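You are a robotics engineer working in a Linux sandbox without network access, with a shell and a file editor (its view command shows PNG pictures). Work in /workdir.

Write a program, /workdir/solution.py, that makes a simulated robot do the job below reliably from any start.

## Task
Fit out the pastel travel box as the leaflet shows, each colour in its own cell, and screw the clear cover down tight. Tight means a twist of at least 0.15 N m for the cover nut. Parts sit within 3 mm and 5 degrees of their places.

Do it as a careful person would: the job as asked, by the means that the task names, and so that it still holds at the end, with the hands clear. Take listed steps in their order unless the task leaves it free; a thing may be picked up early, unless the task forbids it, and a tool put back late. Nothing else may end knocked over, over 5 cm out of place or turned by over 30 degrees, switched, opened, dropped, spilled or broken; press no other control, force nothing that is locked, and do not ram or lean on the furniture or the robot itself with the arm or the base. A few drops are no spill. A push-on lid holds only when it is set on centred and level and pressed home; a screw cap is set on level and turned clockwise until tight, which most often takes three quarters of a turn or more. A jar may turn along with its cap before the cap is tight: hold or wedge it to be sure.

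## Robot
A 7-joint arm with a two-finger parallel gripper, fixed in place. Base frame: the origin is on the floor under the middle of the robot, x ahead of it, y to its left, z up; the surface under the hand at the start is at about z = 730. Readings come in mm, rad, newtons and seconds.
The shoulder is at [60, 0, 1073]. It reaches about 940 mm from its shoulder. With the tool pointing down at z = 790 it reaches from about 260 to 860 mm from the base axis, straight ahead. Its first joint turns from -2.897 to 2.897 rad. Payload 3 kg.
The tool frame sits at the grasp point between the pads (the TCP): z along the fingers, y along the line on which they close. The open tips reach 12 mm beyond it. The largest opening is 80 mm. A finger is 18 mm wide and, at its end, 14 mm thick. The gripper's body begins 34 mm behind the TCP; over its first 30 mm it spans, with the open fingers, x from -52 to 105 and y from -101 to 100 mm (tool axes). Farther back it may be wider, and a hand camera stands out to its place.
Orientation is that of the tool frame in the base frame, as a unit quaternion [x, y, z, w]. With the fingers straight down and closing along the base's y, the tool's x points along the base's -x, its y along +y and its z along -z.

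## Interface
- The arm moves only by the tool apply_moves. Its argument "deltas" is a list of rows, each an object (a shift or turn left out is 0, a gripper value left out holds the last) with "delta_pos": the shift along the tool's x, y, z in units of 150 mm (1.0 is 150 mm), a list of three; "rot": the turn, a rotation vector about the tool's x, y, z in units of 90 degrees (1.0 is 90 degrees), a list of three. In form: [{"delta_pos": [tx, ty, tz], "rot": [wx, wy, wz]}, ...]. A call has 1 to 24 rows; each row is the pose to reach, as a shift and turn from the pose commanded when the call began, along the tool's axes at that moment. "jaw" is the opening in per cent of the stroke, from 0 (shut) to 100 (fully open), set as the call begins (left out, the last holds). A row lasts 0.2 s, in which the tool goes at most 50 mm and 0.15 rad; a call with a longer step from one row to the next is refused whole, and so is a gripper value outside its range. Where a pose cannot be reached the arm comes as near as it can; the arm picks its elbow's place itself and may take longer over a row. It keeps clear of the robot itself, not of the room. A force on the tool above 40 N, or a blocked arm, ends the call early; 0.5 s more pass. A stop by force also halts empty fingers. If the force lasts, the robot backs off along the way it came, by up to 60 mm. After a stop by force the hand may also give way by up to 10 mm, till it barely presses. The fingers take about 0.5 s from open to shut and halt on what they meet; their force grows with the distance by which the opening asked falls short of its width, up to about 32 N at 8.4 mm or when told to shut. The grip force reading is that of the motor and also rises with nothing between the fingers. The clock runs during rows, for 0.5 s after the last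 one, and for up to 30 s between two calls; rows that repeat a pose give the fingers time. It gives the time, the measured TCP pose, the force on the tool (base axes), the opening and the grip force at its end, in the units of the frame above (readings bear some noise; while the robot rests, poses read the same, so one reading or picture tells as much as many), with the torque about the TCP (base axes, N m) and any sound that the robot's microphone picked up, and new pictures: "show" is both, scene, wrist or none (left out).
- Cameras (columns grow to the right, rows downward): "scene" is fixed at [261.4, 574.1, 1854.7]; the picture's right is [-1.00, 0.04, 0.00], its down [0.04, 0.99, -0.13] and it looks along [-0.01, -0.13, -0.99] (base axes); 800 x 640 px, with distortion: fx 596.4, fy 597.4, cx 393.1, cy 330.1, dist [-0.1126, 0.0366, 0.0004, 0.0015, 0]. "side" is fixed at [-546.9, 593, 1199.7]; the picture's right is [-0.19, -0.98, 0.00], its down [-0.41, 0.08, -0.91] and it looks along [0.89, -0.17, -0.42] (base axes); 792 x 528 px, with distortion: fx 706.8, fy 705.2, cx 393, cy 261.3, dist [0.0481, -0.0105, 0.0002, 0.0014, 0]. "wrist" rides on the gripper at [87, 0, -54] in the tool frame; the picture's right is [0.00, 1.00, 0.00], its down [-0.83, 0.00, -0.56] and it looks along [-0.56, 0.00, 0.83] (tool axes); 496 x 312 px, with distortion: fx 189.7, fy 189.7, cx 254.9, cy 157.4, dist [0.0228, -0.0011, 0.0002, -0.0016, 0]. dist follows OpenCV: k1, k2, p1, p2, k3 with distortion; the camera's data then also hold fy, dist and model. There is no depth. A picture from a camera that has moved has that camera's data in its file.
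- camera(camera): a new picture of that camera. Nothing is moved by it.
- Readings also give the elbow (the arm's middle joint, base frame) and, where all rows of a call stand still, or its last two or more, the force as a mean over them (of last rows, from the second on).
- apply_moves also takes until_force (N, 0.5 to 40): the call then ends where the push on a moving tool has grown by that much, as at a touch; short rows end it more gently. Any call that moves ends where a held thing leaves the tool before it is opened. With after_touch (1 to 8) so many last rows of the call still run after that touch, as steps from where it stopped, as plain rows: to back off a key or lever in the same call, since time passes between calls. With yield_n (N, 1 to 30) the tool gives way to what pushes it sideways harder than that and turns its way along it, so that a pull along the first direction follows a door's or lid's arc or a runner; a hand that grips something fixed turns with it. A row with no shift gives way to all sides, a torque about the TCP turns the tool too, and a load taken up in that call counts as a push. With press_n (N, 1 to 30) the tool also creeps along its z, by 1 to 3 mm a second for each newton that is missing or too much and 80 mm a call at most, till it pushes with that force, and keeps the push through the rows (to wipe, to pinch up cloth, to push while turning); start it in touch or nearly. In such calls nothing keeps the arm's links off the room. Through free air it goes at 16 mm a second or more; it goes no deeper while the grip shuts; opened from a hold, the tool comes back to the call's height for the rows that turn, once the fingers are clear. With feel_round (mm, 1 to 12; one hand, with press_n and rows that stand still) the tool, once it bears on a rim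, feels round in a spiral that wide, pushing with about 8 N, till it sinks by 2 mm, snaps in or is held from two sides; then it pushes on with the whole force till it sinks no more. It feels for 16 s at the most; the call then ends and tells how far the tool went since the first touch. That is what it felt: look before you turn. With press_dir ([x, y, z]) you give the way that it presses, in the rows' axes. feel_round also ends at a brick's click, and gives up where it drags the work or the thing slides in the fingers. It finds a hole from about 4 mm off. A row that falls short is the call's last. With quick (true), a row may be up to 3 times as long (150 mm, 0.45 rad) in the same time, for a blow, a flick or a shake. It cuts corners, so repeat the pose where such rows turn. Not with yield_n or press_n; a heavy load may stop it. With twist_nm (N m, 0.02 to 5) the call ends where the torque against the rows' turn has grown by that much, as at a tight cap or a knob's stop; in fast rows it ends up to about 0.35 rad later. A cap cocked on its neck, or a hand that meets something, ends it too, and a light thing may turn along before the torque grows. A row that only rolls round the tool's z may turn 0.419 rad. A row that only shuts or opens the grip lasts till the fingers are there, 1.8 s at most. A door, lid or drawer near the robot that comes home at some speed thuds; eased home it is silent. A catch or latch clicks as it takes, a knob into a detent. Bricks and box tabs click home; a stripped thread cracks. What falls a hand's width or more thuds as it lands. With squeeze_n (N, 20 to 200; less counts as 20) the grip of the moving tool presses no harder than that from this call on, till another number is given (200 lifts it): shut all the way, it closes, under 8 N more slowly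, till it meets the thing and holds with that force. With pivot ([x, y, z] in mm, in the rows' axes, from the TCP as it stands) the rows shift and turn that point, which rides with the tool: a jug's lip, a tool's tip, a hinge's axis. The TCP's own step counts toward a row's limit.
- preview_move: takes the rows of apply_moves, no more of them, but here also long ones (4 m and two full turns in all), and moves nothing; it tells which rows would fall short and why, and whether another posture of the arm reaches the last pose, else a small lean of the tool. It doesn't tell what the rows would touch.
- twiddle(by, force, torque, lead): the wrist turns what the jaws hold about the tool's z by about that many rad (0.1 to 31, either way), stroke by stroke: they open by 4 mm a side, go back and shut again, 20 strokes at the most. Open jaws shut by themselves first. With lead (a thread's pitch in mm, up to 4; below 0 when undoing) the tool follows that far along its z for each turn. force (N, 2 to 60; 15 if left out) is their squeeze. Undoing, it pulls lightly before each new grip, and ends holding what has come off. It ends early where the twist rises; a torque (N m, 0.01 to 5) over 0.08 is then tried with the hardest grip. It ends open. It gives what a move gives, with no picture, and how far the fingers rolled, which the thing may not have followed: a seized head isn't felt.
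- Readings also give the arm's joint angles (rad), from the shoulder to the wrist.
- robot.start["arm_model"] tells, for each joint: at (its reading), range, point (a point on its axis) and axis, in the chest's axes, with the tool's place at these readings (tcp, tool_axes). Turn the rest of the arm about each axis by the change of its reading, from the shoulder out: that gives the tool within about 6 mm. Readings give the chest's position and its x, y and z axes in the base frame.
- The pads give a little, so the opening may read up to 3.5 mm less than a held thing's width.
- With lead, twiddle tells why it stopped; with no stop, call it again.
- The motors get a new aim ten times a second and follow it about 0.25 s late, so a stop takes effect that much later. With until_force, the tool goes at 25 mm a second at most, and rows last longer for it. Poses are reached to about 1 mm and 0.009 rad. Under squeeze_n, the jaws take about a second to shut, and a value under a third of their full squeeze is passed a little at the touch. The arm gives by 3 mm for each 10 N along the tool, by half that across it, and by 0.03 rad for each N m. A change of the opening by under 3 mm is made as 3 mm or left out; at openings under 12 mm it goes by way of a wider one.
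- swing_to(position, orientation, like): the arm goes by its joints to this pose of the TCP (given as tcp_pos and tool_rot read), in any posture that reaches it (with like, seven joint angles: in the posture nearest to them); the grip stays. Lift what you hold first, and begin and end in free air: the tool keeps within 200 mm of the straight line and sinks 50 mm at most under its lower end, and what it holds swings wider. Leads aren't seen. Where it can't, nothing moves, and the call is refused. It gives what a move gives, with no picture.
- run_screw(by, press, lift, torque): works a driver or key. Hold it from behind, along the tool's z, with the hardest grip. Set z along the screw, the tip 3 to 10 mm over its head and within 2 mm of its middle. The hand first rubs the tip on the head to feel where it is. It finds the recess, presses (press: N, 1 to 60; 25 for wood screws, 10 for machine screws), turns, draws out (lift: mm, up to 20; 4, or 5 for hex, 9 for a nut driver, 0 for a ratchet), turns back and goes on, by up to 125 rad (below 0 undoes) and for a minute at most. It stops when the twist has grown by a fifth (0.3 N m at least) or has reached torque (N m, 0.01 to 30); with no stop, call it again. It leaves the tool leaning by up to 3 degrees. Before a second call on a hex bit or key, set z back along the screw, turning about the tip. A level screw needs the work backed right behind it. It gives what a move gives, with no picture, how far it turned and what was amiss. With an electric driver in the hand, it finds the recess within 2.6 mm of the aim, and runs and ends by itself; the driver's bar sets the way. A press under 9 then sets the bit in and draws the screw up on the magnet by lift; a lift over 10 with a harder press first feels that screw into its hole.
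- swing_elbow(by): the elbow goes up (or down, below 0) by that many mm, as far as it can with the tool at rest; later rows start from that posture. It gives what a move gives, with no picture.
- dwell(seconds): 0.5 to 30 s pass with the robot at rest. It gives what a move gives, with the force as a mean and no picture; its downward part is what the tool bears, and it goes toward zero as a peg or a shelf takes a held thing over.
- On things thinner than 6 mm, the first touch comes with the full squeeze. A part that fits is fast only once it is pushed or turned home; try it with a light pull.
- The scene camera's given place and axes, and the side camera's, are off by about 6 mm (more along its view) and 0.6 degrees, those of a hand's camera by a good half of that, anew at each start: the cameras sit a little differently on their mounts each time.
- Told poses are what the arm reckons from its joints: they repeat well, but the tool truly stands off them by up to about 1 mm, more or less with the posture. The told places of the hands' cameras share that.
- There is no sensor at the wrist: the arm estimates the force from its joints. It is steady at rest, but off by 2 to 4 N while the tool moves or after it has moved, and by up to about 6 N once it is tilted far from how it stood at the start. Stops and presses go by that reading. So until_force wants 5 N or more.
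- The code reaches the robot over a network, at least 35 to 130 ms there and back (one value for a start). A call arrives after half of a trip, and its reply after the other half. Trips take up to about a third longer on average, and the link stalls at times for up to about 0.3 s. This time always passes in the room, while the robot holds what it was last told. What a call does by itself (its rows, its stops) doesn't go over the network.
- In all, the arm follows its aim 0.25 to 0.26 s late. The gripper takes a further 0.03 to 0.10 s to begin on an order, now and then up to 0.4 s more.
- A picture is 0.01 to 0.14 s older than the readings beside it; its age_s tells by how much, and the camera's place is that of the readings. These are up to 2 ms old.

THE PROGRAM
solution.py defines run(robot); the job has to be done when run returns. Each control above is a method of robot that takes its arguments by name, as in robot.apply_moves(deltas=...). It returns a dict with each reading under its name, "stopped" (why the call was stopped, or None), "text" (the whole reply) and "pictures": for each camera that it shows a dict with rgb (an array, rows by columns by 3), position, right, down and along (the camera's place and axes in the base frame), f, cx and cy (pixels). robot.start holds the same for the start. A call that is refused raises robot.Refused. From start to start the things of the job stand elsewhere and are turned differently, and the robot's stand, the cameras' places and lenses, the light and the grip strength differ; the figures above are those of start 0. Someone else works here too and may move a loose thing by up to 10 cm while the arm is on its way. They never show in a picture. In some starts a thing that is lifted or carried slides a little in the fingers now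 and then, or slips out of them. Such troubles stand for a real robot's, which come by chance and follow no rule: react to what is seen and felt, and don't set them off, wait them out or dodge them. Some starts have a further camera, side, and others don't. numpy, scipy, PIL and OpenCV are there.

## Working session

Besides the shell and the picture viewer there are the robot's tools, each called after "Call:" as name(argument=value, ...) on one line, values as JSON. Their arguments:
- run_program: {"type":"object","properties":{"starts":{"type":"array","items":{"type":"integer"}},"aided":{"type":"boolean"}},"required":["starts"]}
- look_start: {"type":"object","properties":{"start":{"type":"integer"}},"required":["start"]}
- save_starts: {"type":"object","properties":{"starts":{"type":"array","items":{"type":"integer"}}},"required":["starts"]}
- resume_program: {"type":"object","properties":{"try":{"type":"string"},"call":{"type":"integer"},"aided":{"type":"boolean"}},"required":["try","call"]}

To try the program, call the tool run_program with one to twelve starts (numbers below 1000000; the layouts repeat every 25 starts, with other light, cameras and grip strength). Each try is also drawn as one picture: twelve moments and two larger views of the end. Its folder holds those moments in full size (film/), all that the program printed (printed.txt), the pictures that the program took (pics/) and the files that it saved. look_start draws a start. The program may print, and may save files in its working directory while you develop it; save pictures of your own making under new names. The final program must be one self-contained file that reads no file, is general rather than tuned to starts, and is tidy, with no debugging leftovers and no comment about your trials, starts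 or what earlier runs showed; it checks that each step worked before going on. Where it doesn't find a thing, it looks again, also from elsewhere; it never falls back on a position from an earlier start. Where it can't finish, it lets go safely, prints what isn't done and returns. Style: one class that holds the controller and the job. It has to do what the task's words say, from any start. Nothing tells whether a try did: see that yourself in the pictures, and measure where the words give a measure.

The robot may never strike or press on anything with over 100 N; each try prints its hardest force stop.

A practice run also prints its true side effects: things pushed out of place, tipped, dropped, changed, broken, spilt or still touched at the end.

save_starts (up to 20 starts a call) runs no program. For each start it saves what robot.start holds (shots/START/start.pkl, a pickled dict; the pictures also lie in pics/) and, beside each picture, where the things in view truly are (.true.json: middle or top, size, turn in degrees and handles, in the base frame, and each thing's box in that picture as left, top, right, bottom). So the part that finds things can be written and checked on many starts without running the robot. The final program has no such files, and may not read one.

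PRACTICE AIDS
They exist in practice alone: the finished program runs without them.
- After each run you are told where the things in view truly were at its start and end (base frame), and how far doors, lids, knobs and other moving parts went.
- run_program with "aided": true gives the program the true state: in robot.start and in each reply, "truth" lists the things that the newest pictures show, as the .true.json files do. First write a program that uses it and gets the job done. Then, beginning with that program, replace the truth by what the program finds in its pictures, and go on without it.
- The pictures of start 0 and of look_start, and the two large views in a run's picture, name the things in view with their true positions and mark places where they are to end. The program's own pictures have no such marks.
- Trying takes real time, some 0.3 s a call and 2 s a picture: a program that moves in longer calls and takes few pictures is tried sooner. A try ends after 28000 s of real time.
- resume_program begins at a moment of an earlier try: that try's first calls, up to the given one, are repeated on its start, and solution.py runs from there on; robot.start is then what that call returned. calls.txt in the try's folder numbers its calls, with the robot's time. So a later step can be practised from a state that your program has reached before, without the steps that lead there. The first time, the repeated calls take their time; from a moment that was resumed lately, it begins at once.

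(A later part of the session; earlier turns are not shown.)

```bash
cd /workdir && cat src/d_vision.py src/e_box.py
```

```text
    # ---- the cameras ----

    def view_of(self, picture, on_hand):
        pose = shift(*picture["position"])
        axes = np.column_stack([picture["right"], picture["down"], picture["along"]])
        pose[:3, :3] = Rotation.from_matrix(axes).as_matrix()
        return SimpleNamespace(
            image=cv2.GaussianBlur(picture["rgb"].astype(np.float32), (0, 0), 0.6), pose=pose, tool=self.tool,
            focal=np.array([picture["f"], picture.get("fy", picture["f"])]), on_hand=on_hand,
            centre=np.array([picture["cx"], picture["cy"]]), distortion=picture.get("dist", [0] * 5),
            fingers=moved(self.tool, [(pose, half + 1) for pose, half in self.hand(self.width)[:4]]) * on_hand)

    def look(self, camera="wrist"):
        return self.view_of(self.robot.camera(camera=camera)["pictures"][camera], camera == "wrist")

    def eye(self, view):
        return view.pose @ self.lens if view.on_hand else view.pose

    @staticmethod
    def project(view, points):
        """Pixels of points given in the camera's frame."""
        x, y = (np.clip(points[..., k] / np.maximum(points[..., 2], 1), -2, 2) for k in (0, 1))
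        k1, k2, p1, p2, k3 = view.distortion
        r = np.minimum(x * x + y * y, 3)
        gain = 1 + r * (k1 + r * (k2 + r * k3))
        return view.centre + view.focal * np.stack([x * gain + 2 * p1 * x * y + p2 * (r + 2 * x * x),
                                                    y * gain + p1 * (r + 2 * y * y) + 2 * p2 * x * y], -1)

    def sight(self, view, points, solids=()):
        """The pixels of points, and which of them the view shows."""
        eye = self.eye(view)
        pixels = self.project(view, carry(inv(eye), points))
        inside = ((pixels > 2) & (pixels < np.array(view.image.shape[1::-1]) - 3)).all(-1)
        opaque = [solid for solid in solids if solid[1] is not COVER.half]
        inside[inside] = ~hidden(eye[:3, 3], points[inside], view.fingers + opaque)
        return pixels, inside

    @staticmethod
    def sample(view, pixels):
        return cv2.remap(view.image, pixels.astype(np.float32), None, cv2.INTER_LINEAR, None, cv2.BORDER_REPLICATE)

    def plan_view(self, view, plane, xs, ys, solids=()):
        """The picture redrawn on a plane, and where that is valid."""
        x, y = np.meshgrid(xs, ys)
        pixels, valid = self.sight(view, carry(plane, np.dstack([x, y, 0 * x])), solids)
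        return self.sample(view, pixels), valid

    def colours(self, views, plane, half):
        """The colours that the views show on a patch of a plane."""
        shown = [self.plan_view(view, plane, *(np.linspace(-h, h, 9) for h in half)) for view in views]
        return np.concatenate([image[valid] for image, valid in shown] + [np.full((1, 3), 100)])

    def probe(self, kind, pose, view, solids, spread, radius):
        """Search a view across each visible edge of a model.

        For every sample it gives how its pixel moves with the unknowns, and a table of the nearest
        edge in the picture, and of that edge's strength, for each quarter pixel of such a move.
        """
        eye = self.eye(view)
        edges, camera = kind.edges, inv(eye) @ pose
        exposure = np.einsum("nfk,nk->nf", edges[:, 4:], inv(camera)[:3, 3] - edges[:, 0])
        facing = exposure > 0
        outline, sharp = facing.sum(1) == 1, (edges[:, 4] * edges[:, 5]).sum(1) < 0.5
        bulge = np.einsum("nf,nfk->nk", np.where(outline[:, None], abs(exposure[:, ::-1]), 1), edges[:, 4:])
        points = edges[:, 0] + getattr(kind, "rounding", 0) * unit(bulge)
        pixels, seen = self.sight(view, carry(pose, points), [*solids, *moved(pose, getattr(kind, "core", []))])
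        ends = self.project(view, carry(camera, points[:, None] + edges[:, 1:4])) - pixels[:, None]
        along = unit(ends[:, 0])
        across = along[:, ::-1] * [-1, 1]
        widths = np.einsum("nfk,nk->nf", ends[:, 1:], across) * facing
        seen &= (outline | facing.all(1) & sharp) & ~(facing & (abs(widths) < 2.2)).any(1) | outline & ~sharp & seen
        if seen.sum() < 4:
            return None
        points, pixels, along, across = points[seen], pixels[seen], along[seen], across[seen]
        inward = np.sign(widths.sum(1))[seen] * outline[seen]

        slopes = []
        for k in np.flatnonzero(spread):
            step = np.eye(12)[k] * spread[k] / 100
            change = self.project(view, carry(inv(nudge(step[6:])) @ camera @ nudge(step), points)) - pixels
            slopes.append(100 * (change * across).sum(1))

        offsets = np.arange(-4 * radius - 3, 4 * radius + 4) / 4
        lines = pixels[:, None] + offsets[:, None] * across[:, None]
        profile = sum(self.sample(view, lines + k * along[:, None]) for k in (-1, 0, 1)) / 3
        rise = cv2.GaussianBlur(profile[:, 6:] - profile[:, :-6], (7, 1), 1.5)
        grey = rise.mean(2)
        contrast = np.sqrt(grey ** 2 + 3 * ((rise - grey[..., None]) ** 2).sum(2))
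        strength = contrast / (contrast + 0.08 * (profile[:, 3:-3].mean(2) + 30))
        if kind.tone is not None:
            strength *= np.where(inward[:, None] * (rise @ kind.tone) < 0, 0.4, 1)
        peaks = (contrast == maximum_filter(contrast, (1, 7))) & (strength > 0.25)
        peaks[:, [0, -1]] = False
        index = np.arange(peaks.shape[1])
        before = np.maximum.accumulate(np.where(peaks, index, -999), 1)
        after = np.minimum.accumulate(np.where(peaks, index, 999)[:, ::-1], 1)[:, ::-1]
        nearest = np.where(index - before < after - index, before, after)
        return np.transpose(slopes), nearest / 4 - radius, np.take_along_axis(strength, nearest.clip(0, index[-1]), 1)

    def fit(self, kind, pose, views, spread, solids=(), starts=150, lens=(0,) * 6):
        """Move a model till its edges lie on those in the views; give its pose and how well they agree.

        The spread tells how far off the pose may be along and about its own axes. With a spread for
        the lens, the hand camera's mounting is corrected along with it.
        """
        spread = np.r_[spread, lens].astype(float)
        free = spread > 0
        origin, mount, found, quality = pose, self.lens, np.zeros(free.sum()), 0
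        nearest = min(norm(self.eye(view)[:3, 3] - pose[:3, 3]) / view.focal[0] for view in views)
        size = norm(kind.edges[:, 0], axis=1).max()
        wide = int(np.clip(2 * (spread[:3].max() + size * np.radians(spread[3:].max())) / nearest, 5, 40))
        for radius, count in ((wide, starts), (6, starts // 4), (4, 1)):
            probes = [p for view in views if (p := self.probe(kind, pose, view, solids, spread, radius))]
            if not probes:
                return origin, 0
            slopes, targets, strengths = (np.concatenate(column) for column in zip(*probes))
            squares = (slopes[:, :, None] * slopes[:, None]).reshape(len(slopes), -1)
            steps = self.random.normal(size=(max(count, 1), len(found))) * radius / wide
            steps[0] = 0
            for blur in (3, 2, 2, 1.4, 1, 1, 0.7, 0.7):
                moves = steps @ slopes.T
                cells = np.arange(len(slopes)), np.clip((moves + radius) * 4 + 0.5, 0, 8 * radius).astype(int)
                misses = targets[cells] - moves
                weights = strengths[cells] * np.exp(-0.5 * (misses / blur) ** 2)
                normal = (weights @ squares).reshape(len(steps), len(found), -1) + 2 * np.eye(len(found))
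                pull = (weights * misses) @ slopes - 2 * (found + steps)
                steps += np.linalg.solve(normal, pull[..., None])[..., 0]
            best = np.argmax(weights.mean(1) - 0.004 * ((found + steps) ** 2).sum(1))
            found, quality = found + steps[best], weights[best].mean()
            step = np.zeros(12)
            step[free] = found * spread[free]
            pose, self.lens = origin @ nudge(step), mount @ nudge(step[6:])
        return pose, quality

    # ---- the box and the leaflet ----

    def spot_box(self, view):
        """The best match in a view for a brown frame, round a pale floor while it is empty: its score and pose."""
        cell = 5
        xs, ys = np.arange(-600, 1100, cell), np.arange(-1100, 1100, cell)
        ground = TABLE_Z + MAT_STEP if self.bench is None else self.bench[2, 3]
        image, valid = self.plan_view(view, shift(z=ground + RIM - 3), xs, ys)
        logs = np.log(image / self.white + 15)
        warmth, light = logs @ WARM, logs.mean(2)
        x, y = np.meshgrid(*[np.arange(-40, 41) * cell] * 2)
        best = (-np.inf, None)
        for yaw in range(0, 180, 5):
            u, v = abs(carry(turn("z", -yaw), np.dstack([x, y, 0 * x])).transpose(2, 0, 1)[:2])
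            well, body, margin = (u < 124) & (v < 52), (u < 160) & (v < 68), (u < 180) & (v < 88)
            cues = ([(warmth.clip(0.05, 0.35), margin & ~well, body)] if self.steps[0].done
                    else [(warmth, margin, body & ~well), (light, body, well)])
            score = 0
            for channel, area, mark in cues:
                pattern, area = area * (mark - mark[area].mean()) / mark[area].std() / area.sum(), area / area.sum()
                mean, square, match = (cv2.filter2D(a.astype(np.float32), -1, k) for a, k in
                                       ((channel, area), (channel ** 2, area), (channel, pattern)))
                score = score + match / np.sqrt(np.maximum(square - mean ** 2, 0) + 0.01) / len(cues)
            score *= cv2.filter2D(valid.astype(np.float32), -1, body / body.sum()) > 0.8
            row, column = np.unravel_index(score.argmax(), score.shape)
            if score.max() > best[0]:
                best = (score.max(), shift(xs[column], ys[row], ground) @ turn("z", yaw))
        return best

    def find_box(self):
        """Find the box and the leaflet, and calibrate the hand camera on the box."""
        for angle in (0, 20, -40, 60, -80):
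            self.move(shift(z=max(0, 1100 - self.aim[2, 3]) if angle else 0) @ self.aim, jaw=100)
            self.move(turn("z", angle) @ self.aim)
            score, pose = max((self.spot_box(self.look(name)) for name in ("scene", "wrist")), key=lambda s: s[0])
            if score < 0.5:
                continue
            if pose[:3, 1] @ (pose[:3, 3] - self.shoulder) < 0:
                pose = pose @ turn("z", 180)
            self.box = self.bench = pose
            if self.calibrate():
                return
        raise Trouble("the box is not to be seen")

    def calibrate(self):
        self.travel(self.bench @ shift(0, -30, 200) @ turn("z", -90) @ DOWN)
        views = [self.look()]
        score, pose = self.spot_box(views[0])
        if score < 0.5:
            return False
        pose = pose @ turn("z", 180 * (pose[:3, 0] @ self.bench[:3, 0] < 0))
        self.box, _ = self.fit(BOX, pose, views, (8, 8, 3, 0, 0, 3), moved(pose, BOX.solids), 400)
        self.bench, _ = self.fit(LEAFLET, self.box, views, (15, 15, 0, 0, 0, 3), starts=400)
        for x, y, yaw, pitch, roll in ((0, 0, -90, 20, 0), (0, 0, -90, 0, 18), (0, 0, -90, 0, -18),
                                       (-40, -10, -45, 10, 0), (-60, 0, 0, 10, 0), (0, 20, -90, -15, 0),
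                                       (40, -10, -135, 10, 0), (60, 0, -175, 10, 0), (0, 0, -90, 0, 0)):
            goal = self.box @ shift(x, y, 115) @ turn("z", yaw) @ DOWN @ spin((roll, pitch, 0))
            if self.reaches(goal):
                self.travel(goal)
                views.append(self.look())
        self.box, _ = self.fit(BOX, self.box, views, (3, 3, 3, 0, 0, 1), self.fixtures(), 60, (2, 2, 4, 0.4, 0.4, 0.4))
        self.box[2, 3] = self.feel_height(self.box @ shift(z=FLOOR) @ turn("z", -90) @ DOWN) - FLOOR
        self.box, quality = self.fit(BOX, self.box, views, (1, 1, 0, 0, 0, 0.3), self.fixtures(), 20,
                                     (1.5, 1.5, 1.5, 0.3, 0.3, 0.3))
        self.bench[2, 3] = self.box[2, 3]
        self.bench, _ = self.fit(LEAFLET, self.bench, views, (3, 3, 0, 0, 0, 1), moved(self.box, BOX.solids))
        floor = np.median(self.colours(views, self.box @ shift(z=FLOOR), (110, 35)), 0)
        self.white = floor / floor.mean()
        if self.handle_showing(self.box @ turn("z", 180), views) > self.handle_showing(self.box, views) + 0.2:
            self.box = self.box @ turn("z", 180)
        return quality > 0.5

    def handle_showing(self, pose, views):
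        """How much brass is seen where the handle belongs."""
        return np.median(np.log(self.colours(views, pose @ shift(0, -83, 16), (35, 3)) + 15) @ WARM)

    def feel_height(self, spot):
        """Touch a level surface with the shut fingers and give its height."""
        self.travel(spot @ shift(z=-45), opening=0)
        self.move(spot @ shift(z=-22))
        if not self.move(spot, 2, until_force=5):
            raise Trouble("there is no surface where one was seen")
        self.follow([self.aim @ shift(z=1.5)] * 2)
        height = self.tool[2, 3] - 12
        self.move(spot @ shift(z=-70), jaw=100)
        return height

    def fit_box(self, pose, view, spread):
        """Fit the box with its dividers near a pose; the edges have to agree both along it and across it."""
        edges = [marking(rectangle(step.kind.half[0] - 5, 2), step.place @ shift(z=8))
                 for step in self.steps if step.done and step.kind in DIVIDERS]
        x, y, z = abs(BOX.edges[:, 0]).T
        edges = np.concatenate(edges + [BOX.edges[(x > 159) | (y > 66) | (z == RIM)]]) if edges else BOX.edges
        solids = moved(pose, self.contents())
        solids += moved(self.tool @ self.grip, self.held.kind.solids) if self.held else []
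        whole, across = (SimpleNamespace(tone=WARM, edges=e) for e in (edges, edges[abs(edges[:, 1, 0]) < 0.5]))
        pose, quality = self.fit(whole, pose, [view], (spread, spread, 0, 0, 0, spread / 2), solids, 40 * spread)
        return pose, min(quality, self.fit(across, pose, [view], (0.3, 0.3, 0, 0, 0, 0), solids, 1)[1])

    def watch_box(self, stand, spread=3, opening=None):
        """Look from a pose that depends on the box and correct the box's pose, searching for it if it is gone."""
        for again in (False, True):
            if again:
                self.regain_box()
            self.travel(stand(), opening)
            view = self.look()
            pose, quality = self.fit_box(self.box, view, spread)
            if quality > 0.3:
                self.box = pose
                break
        return view

    def regain_box(self):
        """Look for the box from above, where it was and round about."""
        for yaw, height in ((-90, 260), (0, 300), (-150, 330)):
            self.travel(self.vantage(self.box[:3, 3], yaw, height))
            view = self.look()
            spotted = self.spot_box(view)[1]
            spotted = spotted @ turn("z", 180 * (spotted[:3, 0] @ self.box[:3, 0] < 0))
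            pose, quality = max((self.fit_box(guess, view, 6) for guess in (self.box, spotted)), key=lambda f: f[1])
            if quality > 0.35:
                self.box = pose
                return
        raise Trouble("the box is not to be seen")

    def vantage(self, target, yaw, height):
        """A tool pose from which the hand camera looks down on a point, as steeply as can be."""
        obstacles = self.obstacles()
        for raised, turned, pitch in product((0, 50, 110), outward(180, 30), (20, 10, 0, -12, -25)):
            pose = self.bench @ turn("z", yaw + turned) @ DOWN @ turn("y", pitch)
            gaze = pose[:3, :3] @ [-0.375, 0, 0.927]
            pose[:3, 3] = target + gaze * (height + raised) / gaze[2] - pose[:3, :3] @ [87, 0, -54]
            if self.reaches(pose) and self.clearance([pose], self.width, obstacles) > 20:
                return pose
        raise Trouble("there is no place to look from")
```

```bash
cd /workdir && cat src/f_parts.py
```

```text
    # ---- the loose parts ----

    def plan(self, views, level, xs, ys):
        """Fuse views on a level above the mat into plans of oriented edges, warm colour, pale wood and brightness."""
        x, y = np.meshgrid(xs, ys)
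        points = carry(self.bench, np.dstack([x, y, 0 * x + level]))
        sums, total = np.zeros((5,) + x.shape, np.float32), 1e-3
        for view in views:
            image, valid = self.plan_view(view, self.bench @ shift(z=level), xs, ys,
                                          moved(self.bench, LEAFLET.solids[:1]))
            weight = cv2.erode(np.uint8(valid), np.ones((3, 3))) * unit(points - self.eye(view)[:3, 3])[..., 2] ** 4
            logs = np.log(image / self.white + 15, dtype=np.float32)
            light = logs.mean(2, keepdims=True)
            tones = np.dstack([light, 2 * (logs - light)]) / 8
            square = ((cv2.Sobel(tones, -1, 1, 0) + 1j * cv2.Sobel(tones, -1, 0, 1)) ** 2).sum(2)
            edge = square / (abs(square) + 0.06 * np.sqrt(abs(square)) + 1e-9)
            warm = np.clip((logs @ WARM - 0.12) / 0.25, 0, 1)
            pale = np.clip((logs @ (0, 1, -1) - abs(logs @ (1, -1, 0) - 0.07) - 0.04) / 0.08, 0, 1)
            sums += weight * np.array([edge.real, edge.imag, warm, pale, light[..., 0]])
            total = total + weight
        return sums / total

    @staticmethod
    def likeness(kind, plans, yaw, in_box):
        """How much the plans look like a part turned by yaw, at every place."""
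        cosines, sines, warm, pale, light = plans
        if kind is PASTEL:
            end, side = kind.half[[0, 2]] - (1, 0.5)
            edge = cosines * np.cos(np.radians(2 * yaw), dtype="f") + sines * np.sin(np.radians(2 * yaw), dtype="f")
            sides = np.array([-taps(edge, yaw, np.linspace(6 - end, end - 6, 7), [y]).mean(0) for y in (-side, side)]
                             + [taps(edge, yaw, [x], (-4, 0, 4)).mean(0) for x in (-end, end)])
            clutter = taps(abs(edge), yaw, np.linspace(9 - end, end - 9, 6), [0]).mean(0)
            return (sides.mean(0) + sides.min(0)) / 2 - 0.3 * clutter
        if kind in DIVIDERS:
            end, wood = kind.half[0], pale if in_box else warm
            line = taps(wood, yaw, np.arange(6 - end, end - 4, 8), [0])
            flanks = [taps(wood, yaw, np.arange(6 - end, end - 4, 16), [y]).mean(0) for y in (-16, 16)]
            beyond = taps(wood, yaw, (-end - 10, -end - 5, end + 5, end + 10), [0]).mean(0)
            return (line.min(0) + line.mean(0)) / 2 - 0.7 * np.maximum(*flanks) - 0.3 * beyond
        disc = cv2.blur(warm, (7, 7))
        disc = disc - (taps(disc, 0, (-17, 17), (-17, 17)).mean(0) + taps(disc, 45, (-17, 17), (-17, 17)).mean(0)) / 2
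        if kind is NUT:
            return disc
        ring = np.minimum(*(taps(light, angle, (-3.5, 3.5), (-3.5, 3.5)).min(0) for angle in (0, 45))) - light
        return np.clip(taps(maximum_filter(ring, 5), yaw, (-STUD_X, STUD_X), [0]).min(0) * 5, 0, 1) * disc

    def candidates(self, views, kinds, xs, ys, ground=0):
        """Rough poses of parts, the likeliest first: beside the box or, with a ground, that high up in it."""
        x, y = np.meshgrid(xs, ys)
        over_box = self.over_box(carry(self.bench, np.dstack([x, y, 0 * x])), 35 * (ground > 0))
        found = {kind.name: [] for kind in kinds}
        for level in {level for kind in kinds for level in kind.levels}:
            plans = self.plan(views, ground + level, xs, ys)
            plans[:3] *= ~over_box | (ground > 0)
            for kind in (kind for kind in kinds if level in kind.levels):
                best, yaws = np.zeros(x.shape), np.zeros(x.shape)
                for yaw in np.arange(0, 180, kind.yaw_step):
                    score = self.likeness(kind, plans, yaw, ground > 0)
                    yaws[score > best] = yaw
                    best = np.maximum(best, score)
                peaks = (best == maximum_filter(best, 11)) & (best > 0.12) & (over_box == (ground > 0))
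                found[kind.name] += [(s, self.bench @ shift(u, v, ground + level - kind.rise) @ turn("z", yaw))
                                     for s, u, v, yaw in zip(best[peaks], x[peaks], y[peaks], yaws[peaks])]
        return {name: sorted(poses, key=lambda c: -c[0]) for name, poses in found.items()}

    def find_span(self, view, frame, half, play, breadth):
        """The best pair of edges along a frame's x with no edge between them: its score and its middle."""
        offsets = np.arange(-4 * (half + play + 2), 4 * (half + play + 2) + 1) / 4
        image = self.plan_view(view, frame @ shift(z=8), offsets, np.arange(-breadth, breadth + 0.1, 0.5))[0]
        logs = np.log(image + 15).mean(0)
        slopes = norm(np.gradient(2 * logs - logs.mean(1, keepdims=True), 0.25, axis=0), axis=1)
        edge = slopes / (slopes + 1)
        return max((edge[[i - h, i + h]].mean() + edge[[i - h, i + h]].min() - 2 * edge[i - h + 10:i + h - 9].max(), offsets[i])
                   for i in np.flatnonzero(abs(offsets) <= play) for h in range(int(4 * half) - 4, int(4 * half) + 3))

    def spot_in_cell(self, place, view):
        """The best match near a place for a pastel's top: its score and the pastel's pose."""
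        length, width, _ = PASTEL.half
        sides, y, yaw = max((*self.find_span(view, place @ turn("z", yaw + 90), width, 8, 18), yaw) for yaw in range(-18, 19))
        pose = place @ turn("z", yaw) @ shift(y=y)
        ends, x = self.find_span(view, pose, length, 6, 6)
        return min(sides, ends), pose @ shift(x)

    def over_box(self, points, margin=0):
        return (abs(carry(inv(self.box), points)[..., :2]) - margin < (164, 72)).all(-1)

    def facing_views(self, views, pose, count=4):
        """The views that show a place best."""
        def merit(view):
            way = pose[:3, 3] - self.eye(view)[:3, 3]
            return self.sight(view, carry(pose, CORNERS * 12))[1].mean() * -way[2] / norm(way) ** 2

        return [view for view in sorted(views, key=merit, reverse=True)[:count] if merit(view) > 0]

    def examine(self, kind, pose, views, solids):
        """Fit a part at a rough pose: level on the ground or, where that is doubtful, as else it may lie."""
        quarter = uprighting(pose) if kind in DIVIDERS or pose[2, 2] < -0.98 else np.eye(4)
        axes = abs(quarter[:3, :3])
        outside = abs(carry(inv(self.bench), pose[:3, 3])[0]) - MAT_X
        upright = shift(*pose[:3, 3]) @ turn("z", azimuth(pose[:3, 0]))
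        level = upright @ inv(quarter)
        level[2, 3] = self.bench[2, 3] - MAT_STEP * (outside > 0) + axes[:, 2] @ kind.half
        spread = np.r_[axes @ (3, 3, 0.7), axes @ (0.3, 0.3, min(4, 200 / kind.half[0]) * (kind is not NUT))]
        best, quality = (pose, 0) if self.over_box(pose[:3, 3]) else self.fit(kind, level, views, spread, solids)
        on_edge = abs(outside) < kind.half[0]
        if quality < 0.5 or on_edge:
            handicap, freedom = 0.02 if on_edge else 0.08, min(6, 400 / kind.half[0])
            for guess in [pose] + [upright @ rest for rest in kind.rests]:
                other, agreement = self.fit(kind, guess, views, (3, 3, 4, 6, freedom, freedom), solids)
                if agreement - handicap > quality:
                    best, quality = other, agreement - handicap
        if kind is NUT and abs(best[2, 2]) < 0.98:
            best = best @ turn("z", azimuth(best[2]))
        return best @ uprighting(best) if kind is PASTEL else best, quality

    def detect(self, kind, guesses, views, place):
        """Add to the known parts those of a kind that the views bear out, at lists of rough poses or at its place."""
        def examine(pose):
            return self.examine(kind, pose, self.facing_views(views, pose), taken)

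        wanted = [step.colour for step in self.steps if step.kind is kind and not step.done]
        taken, found = self.scenery(), []
        occupied = [solid for solid in taken if solid[1] is not COVER.half] + moved(self.bench, HOLDERS) * (kind is NUT)
        fits = [] if place is None else [(*examine(place @ shift(z=3)), 0.3, True)]
        for candidates in guesses:
            tried = []
            for score, pose in candidates:
                fresh = all(norm((pose - other)[:2, 3]) > 12 for other in tried) and len(tried) < len(wanted) + 5
                if fresh and gaps([(pose, np.array([2, 2, 1]))], occupied).min() > 0:
                    tried.append(pose)
                    fits.append((*examine(pose), score, False))
        for pose, quality, _, fitted in sorted(fits, key=lambda f: -f[1] - 0.3 * f[2]):
            free = fitted or gaps(moved(pose, kind.solids), taken).min() > -3
            if quality > 0.33 and free and self.has_hue(kind, pose, views):
                found.append(SimpleNamespace(kind=kind, pose=pose, quality=quality, colour=None))
                taken = taken + moved(pose, kind.solids)
        self.parts += self.name_colours(found, wanted, views) if kind is PASTEL else found[:len(wanted)]

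    def name_colours(self, pastels, colours, views):
        """Match pastels with colours one to one, leaving out those that look like none."""
        misfits = np.array([[self.misfit(shade, colour) for colour in colours]
                            for shade in (self.shade(PASTEL, part.pose, views) for part in pastels)]).reshape(-1, len(colours))
        costs = np.minimum(misfits, 0.5) - 0.6 * np.array([part.quality for part in pastels])[:, None]
        for row, column in zip(*linear_sum_assignment(costs)):
            pastels[row].colour = colours[column] if misfits[row, column] < 0.5 else None
        return [part for part in pastels if part.colour]

    @staticmethod
    def misfit(shade, colour):
        return norm((shade - SHADES[colour]) * (1, 0.7, 0.6))

    def look_at(self, spots, height):
        """Views of points from given headings, each from a little elsewhere than before."""
        views = []
        for point, yaw in spots:
            try:
                self.travel(self.vantage(point + self.random.uniform(-15, 15, 3), yaw, height))
                views.append(self.look())
            except Trouble:
                continue
        return views

    def survey(self, step=None):
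        """Look over the whole bench and find the loose parts anew; look for a step's part in the box too."""
        spots = ([(x, 110, -90) for x in (0, 250, 430)] + [(x, -110, -90) for x in (430, 250, 0, -250, -480)]
                 + [(x, 110, -90) for x in (-250, -480)] + [(x, 0, 0) for x in range(-540, 441, 140)])
        views = self.look_at([(carry(self.bench, (x, y, 10)), yaw) for x, y, yaw in spots], 230)
        self.bench, _ = self.fit(MAT, self.bench, views, (2, 1, 0, 0, 0, 0.3), self.fixtures(), 20)
        kinds = [kind for kind in KINDS if any(other.kind is kind and not other.done for other in self.steps)]
        candidates = self.candidates(views, kinds, np.arange(-660, 500, CELL), np.arange(-206, 290, CELL))
        guesses = {kind.name: [candidates[kind.name]] for kind in kinds}
        if step:
            close = self.look_at([(carry(self.box, (x, y, RIM)), yaw)
                                  for y, yaw in ((50, -90), (-50, 0)) for x in (-110, 0, 110)], 160)
            xs, ys = (np.arange(-230, 231, CELL) + middle for middle in (inv(self.bench) @ self.box)[:2, 3])
            guesses[step.kind.name] += [self.candidates(close, [step.kind], xs, ys, ground)[step.kind.name]
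                                        for ground in (FLOOR, 20, RIM)]
            views += close
        self.parts = []
        for kind in kinds:
            self.detect(kind, guesses[kind.name], views, self.box @ step.place if step and step.kind is kind else None)

    def shade(self, kind, pose, views):
        """Two measures of a part's hue, and its brightness against the ground round it."""
        shades, top = [], kind.half[2] * (kind not in DIVIDERS)
        for view in self.facing_views(views, pose):
            face = np.median(self.colours([view], pose @ shift(z=top), kind.half[:2] * 0.6), 0)
            ground = np.median(self.colours([view], pose @ shift(z=-top), (70, 70)), 0)
            red, green, blue = np.log(face / self.white + 10)
            shades.append([red - green, green - blue, np.log((face.max() + 10) / (ground.max() + 10))])
        return np.median(shades or [np.zeros(3)], 0)

    def has_hue(self, kind, pose, views):
        """Whether a divider or a nut has the colour of its material."""
        if not hasattr(kind, "hue"):
            return True
        hue = self.shade(kind, pose, views)[:2]
        return norm(hue) > 0.4 * norm(kind.hue) and abs(azimuth(hue) - azimuth(kind.hue)) < 15
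```

```bash
cd /workdir && cat src/g_hands.py
```

```text
    # ---- taking and setting down ----

    def seat(self, kind, grip, place):
        """The tool pose that puts a part at its place with that grip, if the hand has room there."""
        obstacles = self.fixtures()
        poses = [self.box @ place @ turn("z", yaw) @ inv(grip) for yaw in range(0, 360, kind.symmetry)]
        for pose in sorted(poses, key=lambda p: abs(self.attitude(p)[2] - self.attitude(self.aim)[2])):
            if kind is PASTEL:
                pose = shift(z=RIM + 1.2 - self.tip_height(pose, kind.opening)) @ pose
            if (angle_between(pose[:3, 2], -UP) < kind.lean and self.reaches(pose)
                    and self.room([pose], kind.opening, obstacles) > 0.5):
                return pose
        return None

    def plan_grasp(self, part, place, dearest=np.inf, obstacles=None):
        """The best way to take a part: with room for the hand, and if possible fit for its place."""
        kind, obstacles = part.kind, obstacles or self.obstacles(part)
        obstacles = [solid for solid, gap in zip(obstacles, gaps([(part.pose, kind.half)], obstacles)[0]) if gap < 130]
        quarter = uprighting(part.pose) if kind in DIVIDERS else np.eye(4)
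        height, best = abs(quarter[:3, 2]) @ kind.half, None
        flat = height < kind.half[2]
        for cost, yaw, width, offset, level, roll, pitch in FLAT_HOLDS if flat else kind.holds:
            if cost >= dearest:
                break
            level += 9 * abs(np.sin(np.radians(pitch))) * flat
            side = quarter @ turn("z", yaw)
            pinch = shift(offset, 0, level) @ DOWN @ turn("y", pitch) @ shift(z=-TIP)
            tool = part.pose @ side @ shift(z=-height) @ turn("x", roll) @ shift(z=height) @ pinch
            if tool[2, 2] > -0.6:
                continue
            cost += abs(self.attitude(tool)[2] - 200) / 1000 + angle_between(tool[:3, 2], -UP) / 100 + 2 * self.strain(tool)
            cost += 2 * sum(norm((tool - failed)[:3] * (30, 30, 30, 1)) < 9 for failed in self.failed_grasps)
            opening = width + max(10, 4 + 4 * height * abs(np.sin(np.radians(roll))))
            if cost >= dearest or not self.reaches(tool) or (gap := self.room([tool], opening, obstacles)) < 0.3:
                continue
            gap = min(gap, self.room([tool @ shift(z=-z) for z in (15, 45)], opening, obstacles))
            cost += 1.5 * max(0, 3 - gap)
            if gap >= 0.3 and cost < dearest:
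                grip = inv(side @ pinch)
                square = not flat and width < 30 and not (roll and kind is PASTEL)
                direct = square and self.seat(kind, grip, place) is not None
                cost += 4 * (not direct)
                if cost < dearest:
                    dearest, best = cost, SimpleNamespace(cost=cost, tool=tool, grip=grip, width=width,
                                                          opening=opening, direct=direct, gap=gap)
        return best

    def view_part(self, part, yaw):
        self.travel(self.vantage(part.pose[:3, 3], yaw, 130 + part.kind.half[0] / 3), opening=40)
        return self.look()

    def locate(self, part, views):
        """Correct a part's pose from close views."""
        pose, quality = self.examine(part.kind, part.pose, views, self.scenery(part))
        if quality < 0.28 or part.colour and self.misfit(self.shade(PASTEL, pose, views), part.colour) > 0.6:
            raise Trouble(f"the {part.kind.name} is not where it was")
        part.pose, part.quality = pose, quality

    def take(self, part, place):
        """Pick a part up; tell whether this grip will do for its place."""
        def plan():
            found = self.plan_grasp(part, place)
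            if found is None:
                raise Trouble(f"the hand cannot get at the {part.kind.name}")
            return found

        grasp = plan()
        heading = azimuth((inv(self.bench) @ grasp.tool)[:3, 0])
        aside = 50 * (part.kind in DIVIDERS) * (1 if self.attitude(grasp.tool)[2] < 200 else -1)
        views = [self.view_part(part, heading + aside)]
        self.locate(part, views)
        for _ in range(3):
            grasp = plan()
            self.travel(grasp.tool @ shift(z=-45), grasp.opening)
            before = part.pose
            views = views[:1] + [self.look()]
            self.locate(part, views)
            correction = part.pose @ inv(before)
            if is_small(inv(before) @ part.pose, 2, 3):
                break
        goal = correction @ grasp.tool
        self.failed_grasps.append(goal)
        self.move(goal @ shift(z=-22))
        if self.move(goal, 5, until_force=8) and norm((goal - self.tool)[:3, 3]) > 2.5:
            raise Trouble(f"the fingers met something on their way to the {part.kind.name}")
        missed = (inv(self.tool) @ goal)[:3, 3]
        self.set_jaws(0)
        if not grasp.width - 3.5 < self.width < grasp.width + 2.5 or self.width < 1.5:
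            raise Trouble(f"the fingers did not close on the {part.kind.name}")
        self.held, self.grip = part, shift(missed[0], 0, missed[2]) @ grasp.grip
        if self.follow([goal @ shift(z=-z) for z in (3, 8, 16, 30, 45)], jaw=0) or self.width < 1.5:
            raise Trouble(f"the {part.kind.name} did not come up")
        self.failed_grasps.pop()
        return grasp.direct

    def measure_grip(self, view, spread):
        """Correct where the held part sits in the fingers; give how far its corners have shifted."""
        kind = self.held.kind
        edges = kind.edges @ self.grip[:3, :3].T
        edges[:, 0] += self.grip[:3, 3]
        model = SimpleNamespace(**{**vars(kind), "edges": edges, "core": moved(self.grip, getattr(kind, "core", []))})
        pose, firm = self.fit(model, self.tool, [view], (0.7, 0.4, 0.7, 0.3, 0.5, 0.3), starts=20)
        slid, quality = self.fit(model, self.tool, [view], spread)
        if quality > firm + 0.12:
            pose = slid
        elif firm < 0.25:
            return 0
        grip = inv(self.tool) @ pose @ self.grip
        change = norm(carry(grip, CORNERS * kind.half) - carry(self.grip, CORNERS * kind.half), axis=1).max()
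        self.grip = grip
        return change

    def release(self, opening):
        """Open the fingers and draw them back."""
        self.set_jaws(opening)
        self.held = self.grip = None
        self.follow([shift(z=z) @ self.aim for z in (5, 15, 40)])

    def tool_for(self, pose):
        """The tool pose that has the held part at a pose on the mat, or as near as the finger tips allow."""
        tool = pose @ inv(self.grip)
        return shift(z=max(0, 0.6 - self.tip_height(tool, self.width + 9))) @ tool

    def set_down(self, pose):
        """Put the held part down at a pose on the bench."""
        part, goal = self.held, self.tool_for(pose)
        self.travel(shift(z=40) @ goal)
        if self.move(shift(z=-3) @ goal, 4, until_force=5) and self.tool[2, 3] > goal[2, 3] + 12:
            raise Trouble(f"something is in the way of the {part.kind.name}")
        part.pose = pose
        self.release(self.width + 9)

    def free_pose(self, poses, room):
        """The first of the poses at which the held part has room and the hand can put it."""
        kind, scenery = self.held.kind, self.scenery() + moved(self.bench, HOLDERS)
        obstacles = self.obstacles()
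        for pose in poses:
            if (self.lies_within(kind, pose) and gaps(moved(pose, kind.solids), scenery).min() > room
                    and self.reaches(tool := self.tool_for(pose)) and self.room([tool], self.width + 9, obstacles) > 0.3):
                return pose
        return None

    def park(self, shunned=None):
        """Set the held part down on a free and handy spot of the mat, or else where it was taken from.

        Where setting it level would lean the hand too far, the part is left to tip the rest of the way.
        """
        kind, now = self.held.kind, self.tool @ self.grip
        level = turn("z", azimuth(now[:3, 0])) @ inv(uprighting(now) if kind in DIVIDERS else np.eye(4))
        lean = swing((level @ inv(self.grip))[:3, 2], -UP)
        spots = [carry(self.bench, (x, y, 0)) for x, y in product(range(-380, 381, 20), range(-170, 61, 20))]
        spots = sorted((spot for spot in spots if shunned is None or norm(spot - shunned.pose[:3, 3]) > 200),
                       key=lambda spot: norm(spot - self.bench[:3, 3]) + norm(spot - now[:3, 3]) / 2)
        for room, limit in product((30, 18, 6), (44, 28)):
            rest = spin(unit(lean) * max(0, norm(lean) - limit)) @ level
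            rest = shift(z=abs(rest[2, :3]) @ kind.half) @ rest
            poses = (shift(*spot) @ turn("z", yaw) @ rest for spot, yaw in product(spots, outward(180, 30)))
            pose = self.free_pose((pose for pose in poses if self.lies_within(kind, pose, 15 - MAT_X, MAT_X - 15)
                                   and not self.strain(pose @ inv(self.grip))), room)
            if pose is not None:
                return self.set_down(pose)
        return self.set_down(self.held.pose)

    def fingertip(self, path, obstacles, yaws, lean=40):
        """The pose, relative to a frame, that rests the shut fingers on it and can follow it along a path; or None."""
        for pitch, yaw in product(outward(lean, 10), yaws):
            pose = turn("z", yaw) @ DOWN @ turn("y", pitch) @ shift(9 * np.sign(pitch), 0, -TIP)
            tools = [frame @ pose for frame in path]
            if all(map(self.reaches, tools)) and self.room(tools + [shift(z=28) @ tools[0]], 0, obstacles) > 1:
                return pose
        return None

    def push(self, start, way, opening=0, force=7):
        """Lower the fingers at a tool pose and push with them along a way; give how far they got."""
        self.travel(shift(z=35) @ start, opening)
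        if self.move(start, 4, until_force=6) and self.tool[2, 3] > start[2, 3] + 3:
            raise Trouble("the fingers met something on their way down")
        self.move(shift(*way) @ start, 4, until_force=force)
        distance = (self.tool - start)[:3, 3] @ unit(way)
        self.move(shift(*unit(way) * -5) @ self.aim, 3)
        self.rise(35)
        return distance

    def drag(self, start, goal):
        """Press lightly on a part with the shut fingers at one tool pose, and take it along to another."""
        self.travel(shift(z=28) @ start, opening=0)
        self.move(shift(z=10) @ start)
        self.move(shift(z=-4) @ start, 2, until_force=5)
        sunk = shift(z=self.tool[2, 3] - start[2, 3] - 2.5)
        self.follow([sunk @ start] * 2 + self.line(sunk @ start, sunk @ goal, 1) + [sunk @ goal] * 2)
        self.rise(28)

    def has_lane(self, solids, way, obstacles):
        """Whether solids can slide along a way without running into anything."""
        allowed = np.minimum(1, gaps(solids, obstacles).min(0) - 1)
        return all((gaps(moved(shift(*way * t), solids), obstacles).min(0) > allowed).all() for t in np.linspace(0, 1, 12))

    def lanes(self, part, place):
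        """The ways by which a part can slide, a divider only lengthwise, to where the hand can take it."""
        kind, obstacles = part.kind, self.obstacles(part)
        for distance, angle in product((30, 60, 100, 140, 180), range(0, 360, 180 if kind in DIVIDERS else 45)):
            way = turn("z", azimuth(part.pose[:3, 0]) + angle)[:3, 0] * distance
            target = SimpleNamespace(kind=kind, pose=shift(*way) @ part.pose)
            if (self.lies_within(kind, target.pose) and self.has_lane(moved(part.pose, kind.solids), way, obstacles)
                    and self.plan_grasp(target, place, 3 if kind in DIVIDERS else 7, obstacles)):
                yield way, angle % 90 == 0

    def shove(self, part, place):
        """Push a part from behind, or draw it under the finger tips, into the open; tell whether there was a way."""
        def along(frame, way):
            return [shift(*way * t) @ frame for t in np.linspace(0, 1, 8)]

        kind, obstacles = part.kind, self.obstacles(part)
        corners = carry(part.pose, CORNERS * kind.half)
        for way, square in self.lanes(part, place):
            ahead, heading = unit(way), turn("z", azimuth(way))
            rear = corners[np.argsort(corners @ ahead)[:4]]
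            for height in (2, 8) * square:
                behind = shift(*(rear.mean(0) - 24 * ahead)[:2], rear[:, 2].min() + height) @ heading
                touch = self.fingertip(along(behind, way + 15 * ahead), obstacles, (0, 180, 90, 270))
                run_up = 0 if touch is None else self.room([behind @ touch], 0, moved(part.pose, kind.solids))
                if run_up > 3:
                    pushed = self.push(behind @ touch, way + ahead * run_up) - run_up
                    part.pose = shift(*ahead * max(pushed, 0)) @ part.pose
                    return True
            top = shift(*(part.pose[:3, 3] + UP * kind.half[2] - 3 * ahead)) @ turn("z", azimuth(part.pose[:3, 0]))
            touch = None if kind in DIVIDERS else self.fingertip(along(top, way), obstacles, (90, 270, 60, 120, 240, 300))
            if touch is not None:
                self.drag(top @ touch, shift(*way) @ top @ touch)
                part.pose = shift(*way) @ part.pose
                return True
        return False

    def shift_box(self, part, place):
        """Push the box a little way off a part beside it, from the inside; tell whether that was of use."""
        box, solids = self.box, moved(self.box, self.contents())
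        side = -np.sign(carry(inv(box), part.pose[:3, 3])[1])
        way = box[:3, 1] * side * 20
        start = box @ shift(0, 41 * side, FLOOR + 5) @ turn("z", -90) @ DOWN @ shift(z=-TIP)
        others = [solid for solid in self.obstacles(part) if not any(np.allclose(solid[0], own) for own, _ in solids)]
        if not (norm((box - self.bench)[:3, 3] + way) < 32 and self.reaches(start) and self.room([start], 60, solids) > 2
                and gaps(moved(part.pose, part.kind.solids), solids).min() < 40 and self.has_lane(solids, way, others)
                and self.plan_grasp(part, place, 3, others + moved(shift(*way), solids))):
            return False
        self.box = shift(*unit(way) * (self.push(start, way * 1.25, 60, 15) - 5)) @ box
        self.regain_box()
        return True

    def make_way(self, part, place):
        """See to it that the hand can get at a part, by pushing it or the box or by moving small neighbours aside."""
        def distance(other):
            return gaps([(other.pose, other.kind.half)], [(part.pose, part.kind.half)]).min()

        for _ in range(5):
            grasp = self.plan_grasp(part, place)
            if grasp and grasp.gap > 2:
                return
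            self.locate(part, [self.view_part(part, -90)])
            if self.shift_box(part, place) or not (grasp and grasp.direct) and self.shove(part, place):
                continue
            neighbours = [other for other in sorted(self.parts, key=distance) if other is not part
                          and other.kind in (PASTEL, NUT) and distance(other) < 130 and self.plan_grasp(other, place)]
            if grasp or not neighbours:
                return
            self.take(neighbours[0], place)
            self.park(part)

    def lies_within(self, kind, pose, left=-640, right=460):
        x, y, _ = carry(inv(self.bench) @ pose, CORNERS * kind.half).T
        return -195 < y.min() and y.max() < 280 and left < x.min() and x.max() < right

    def stand_up(self):
        """Let a divider that is held flat tip off the mat's edge, and push it upright against that edge."""
        part, obstacles = self.held, self.obstacles()
        here = carry(inv(self.bench), self.tool[:3, 3])
        down = np.sign((self.tool @ self.grip)[2, 1])
        brink = shift(2.5, 0, MAT_STEP + 2) @ turn("z", -90 * down) @ turn("x", 90 * down)
        start, span = shift(33, 0, 1.6), part.kind.half[0]
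        spots = sorted(product((-1, 1), np.arange(span - 190, 280 - span, 15)),
                       key=lambda spot: abs(spot[0] * MAT_X - here[0]) / 4 + abs(spot[1] + 60))
        for (room, lean), (side, y) in product(((25, 0), (8, 0), (8, 10)), spots):
            wall = self.bench @ shift(side * MAT_X, y, -MAT_STEP) @ turn("z", 90 - 90 * side)
            if self.free_pose([wall @ brink], room) is None:
                continue
            touch = self.fingertip([wall @ start @ shift(x) for x in (4, -12)], obstacles, (0, 180), lean)
            if touch is not None:
                break
        else:
            return self.park()
        self.travel(self.vantage(wall[:3, 3], -90, 150))
        view = self.look()
        wall = self.fit(MAT, self.bench, [view], (2, 0, 0, 0, 0, 0), self.scenery())[0] @ inv(self.bench) @ wall
        self.measure_grip(view, (3, 0.3, 1, 0.3, 2, 0.3))
        self.set_down(wall @ brink)
        self.push(wall @ start @ touch, -33 * wall[:3, 0])
        part.pose = wall @ shift(2.5, 0, 8) @ turn("z", 90)
```

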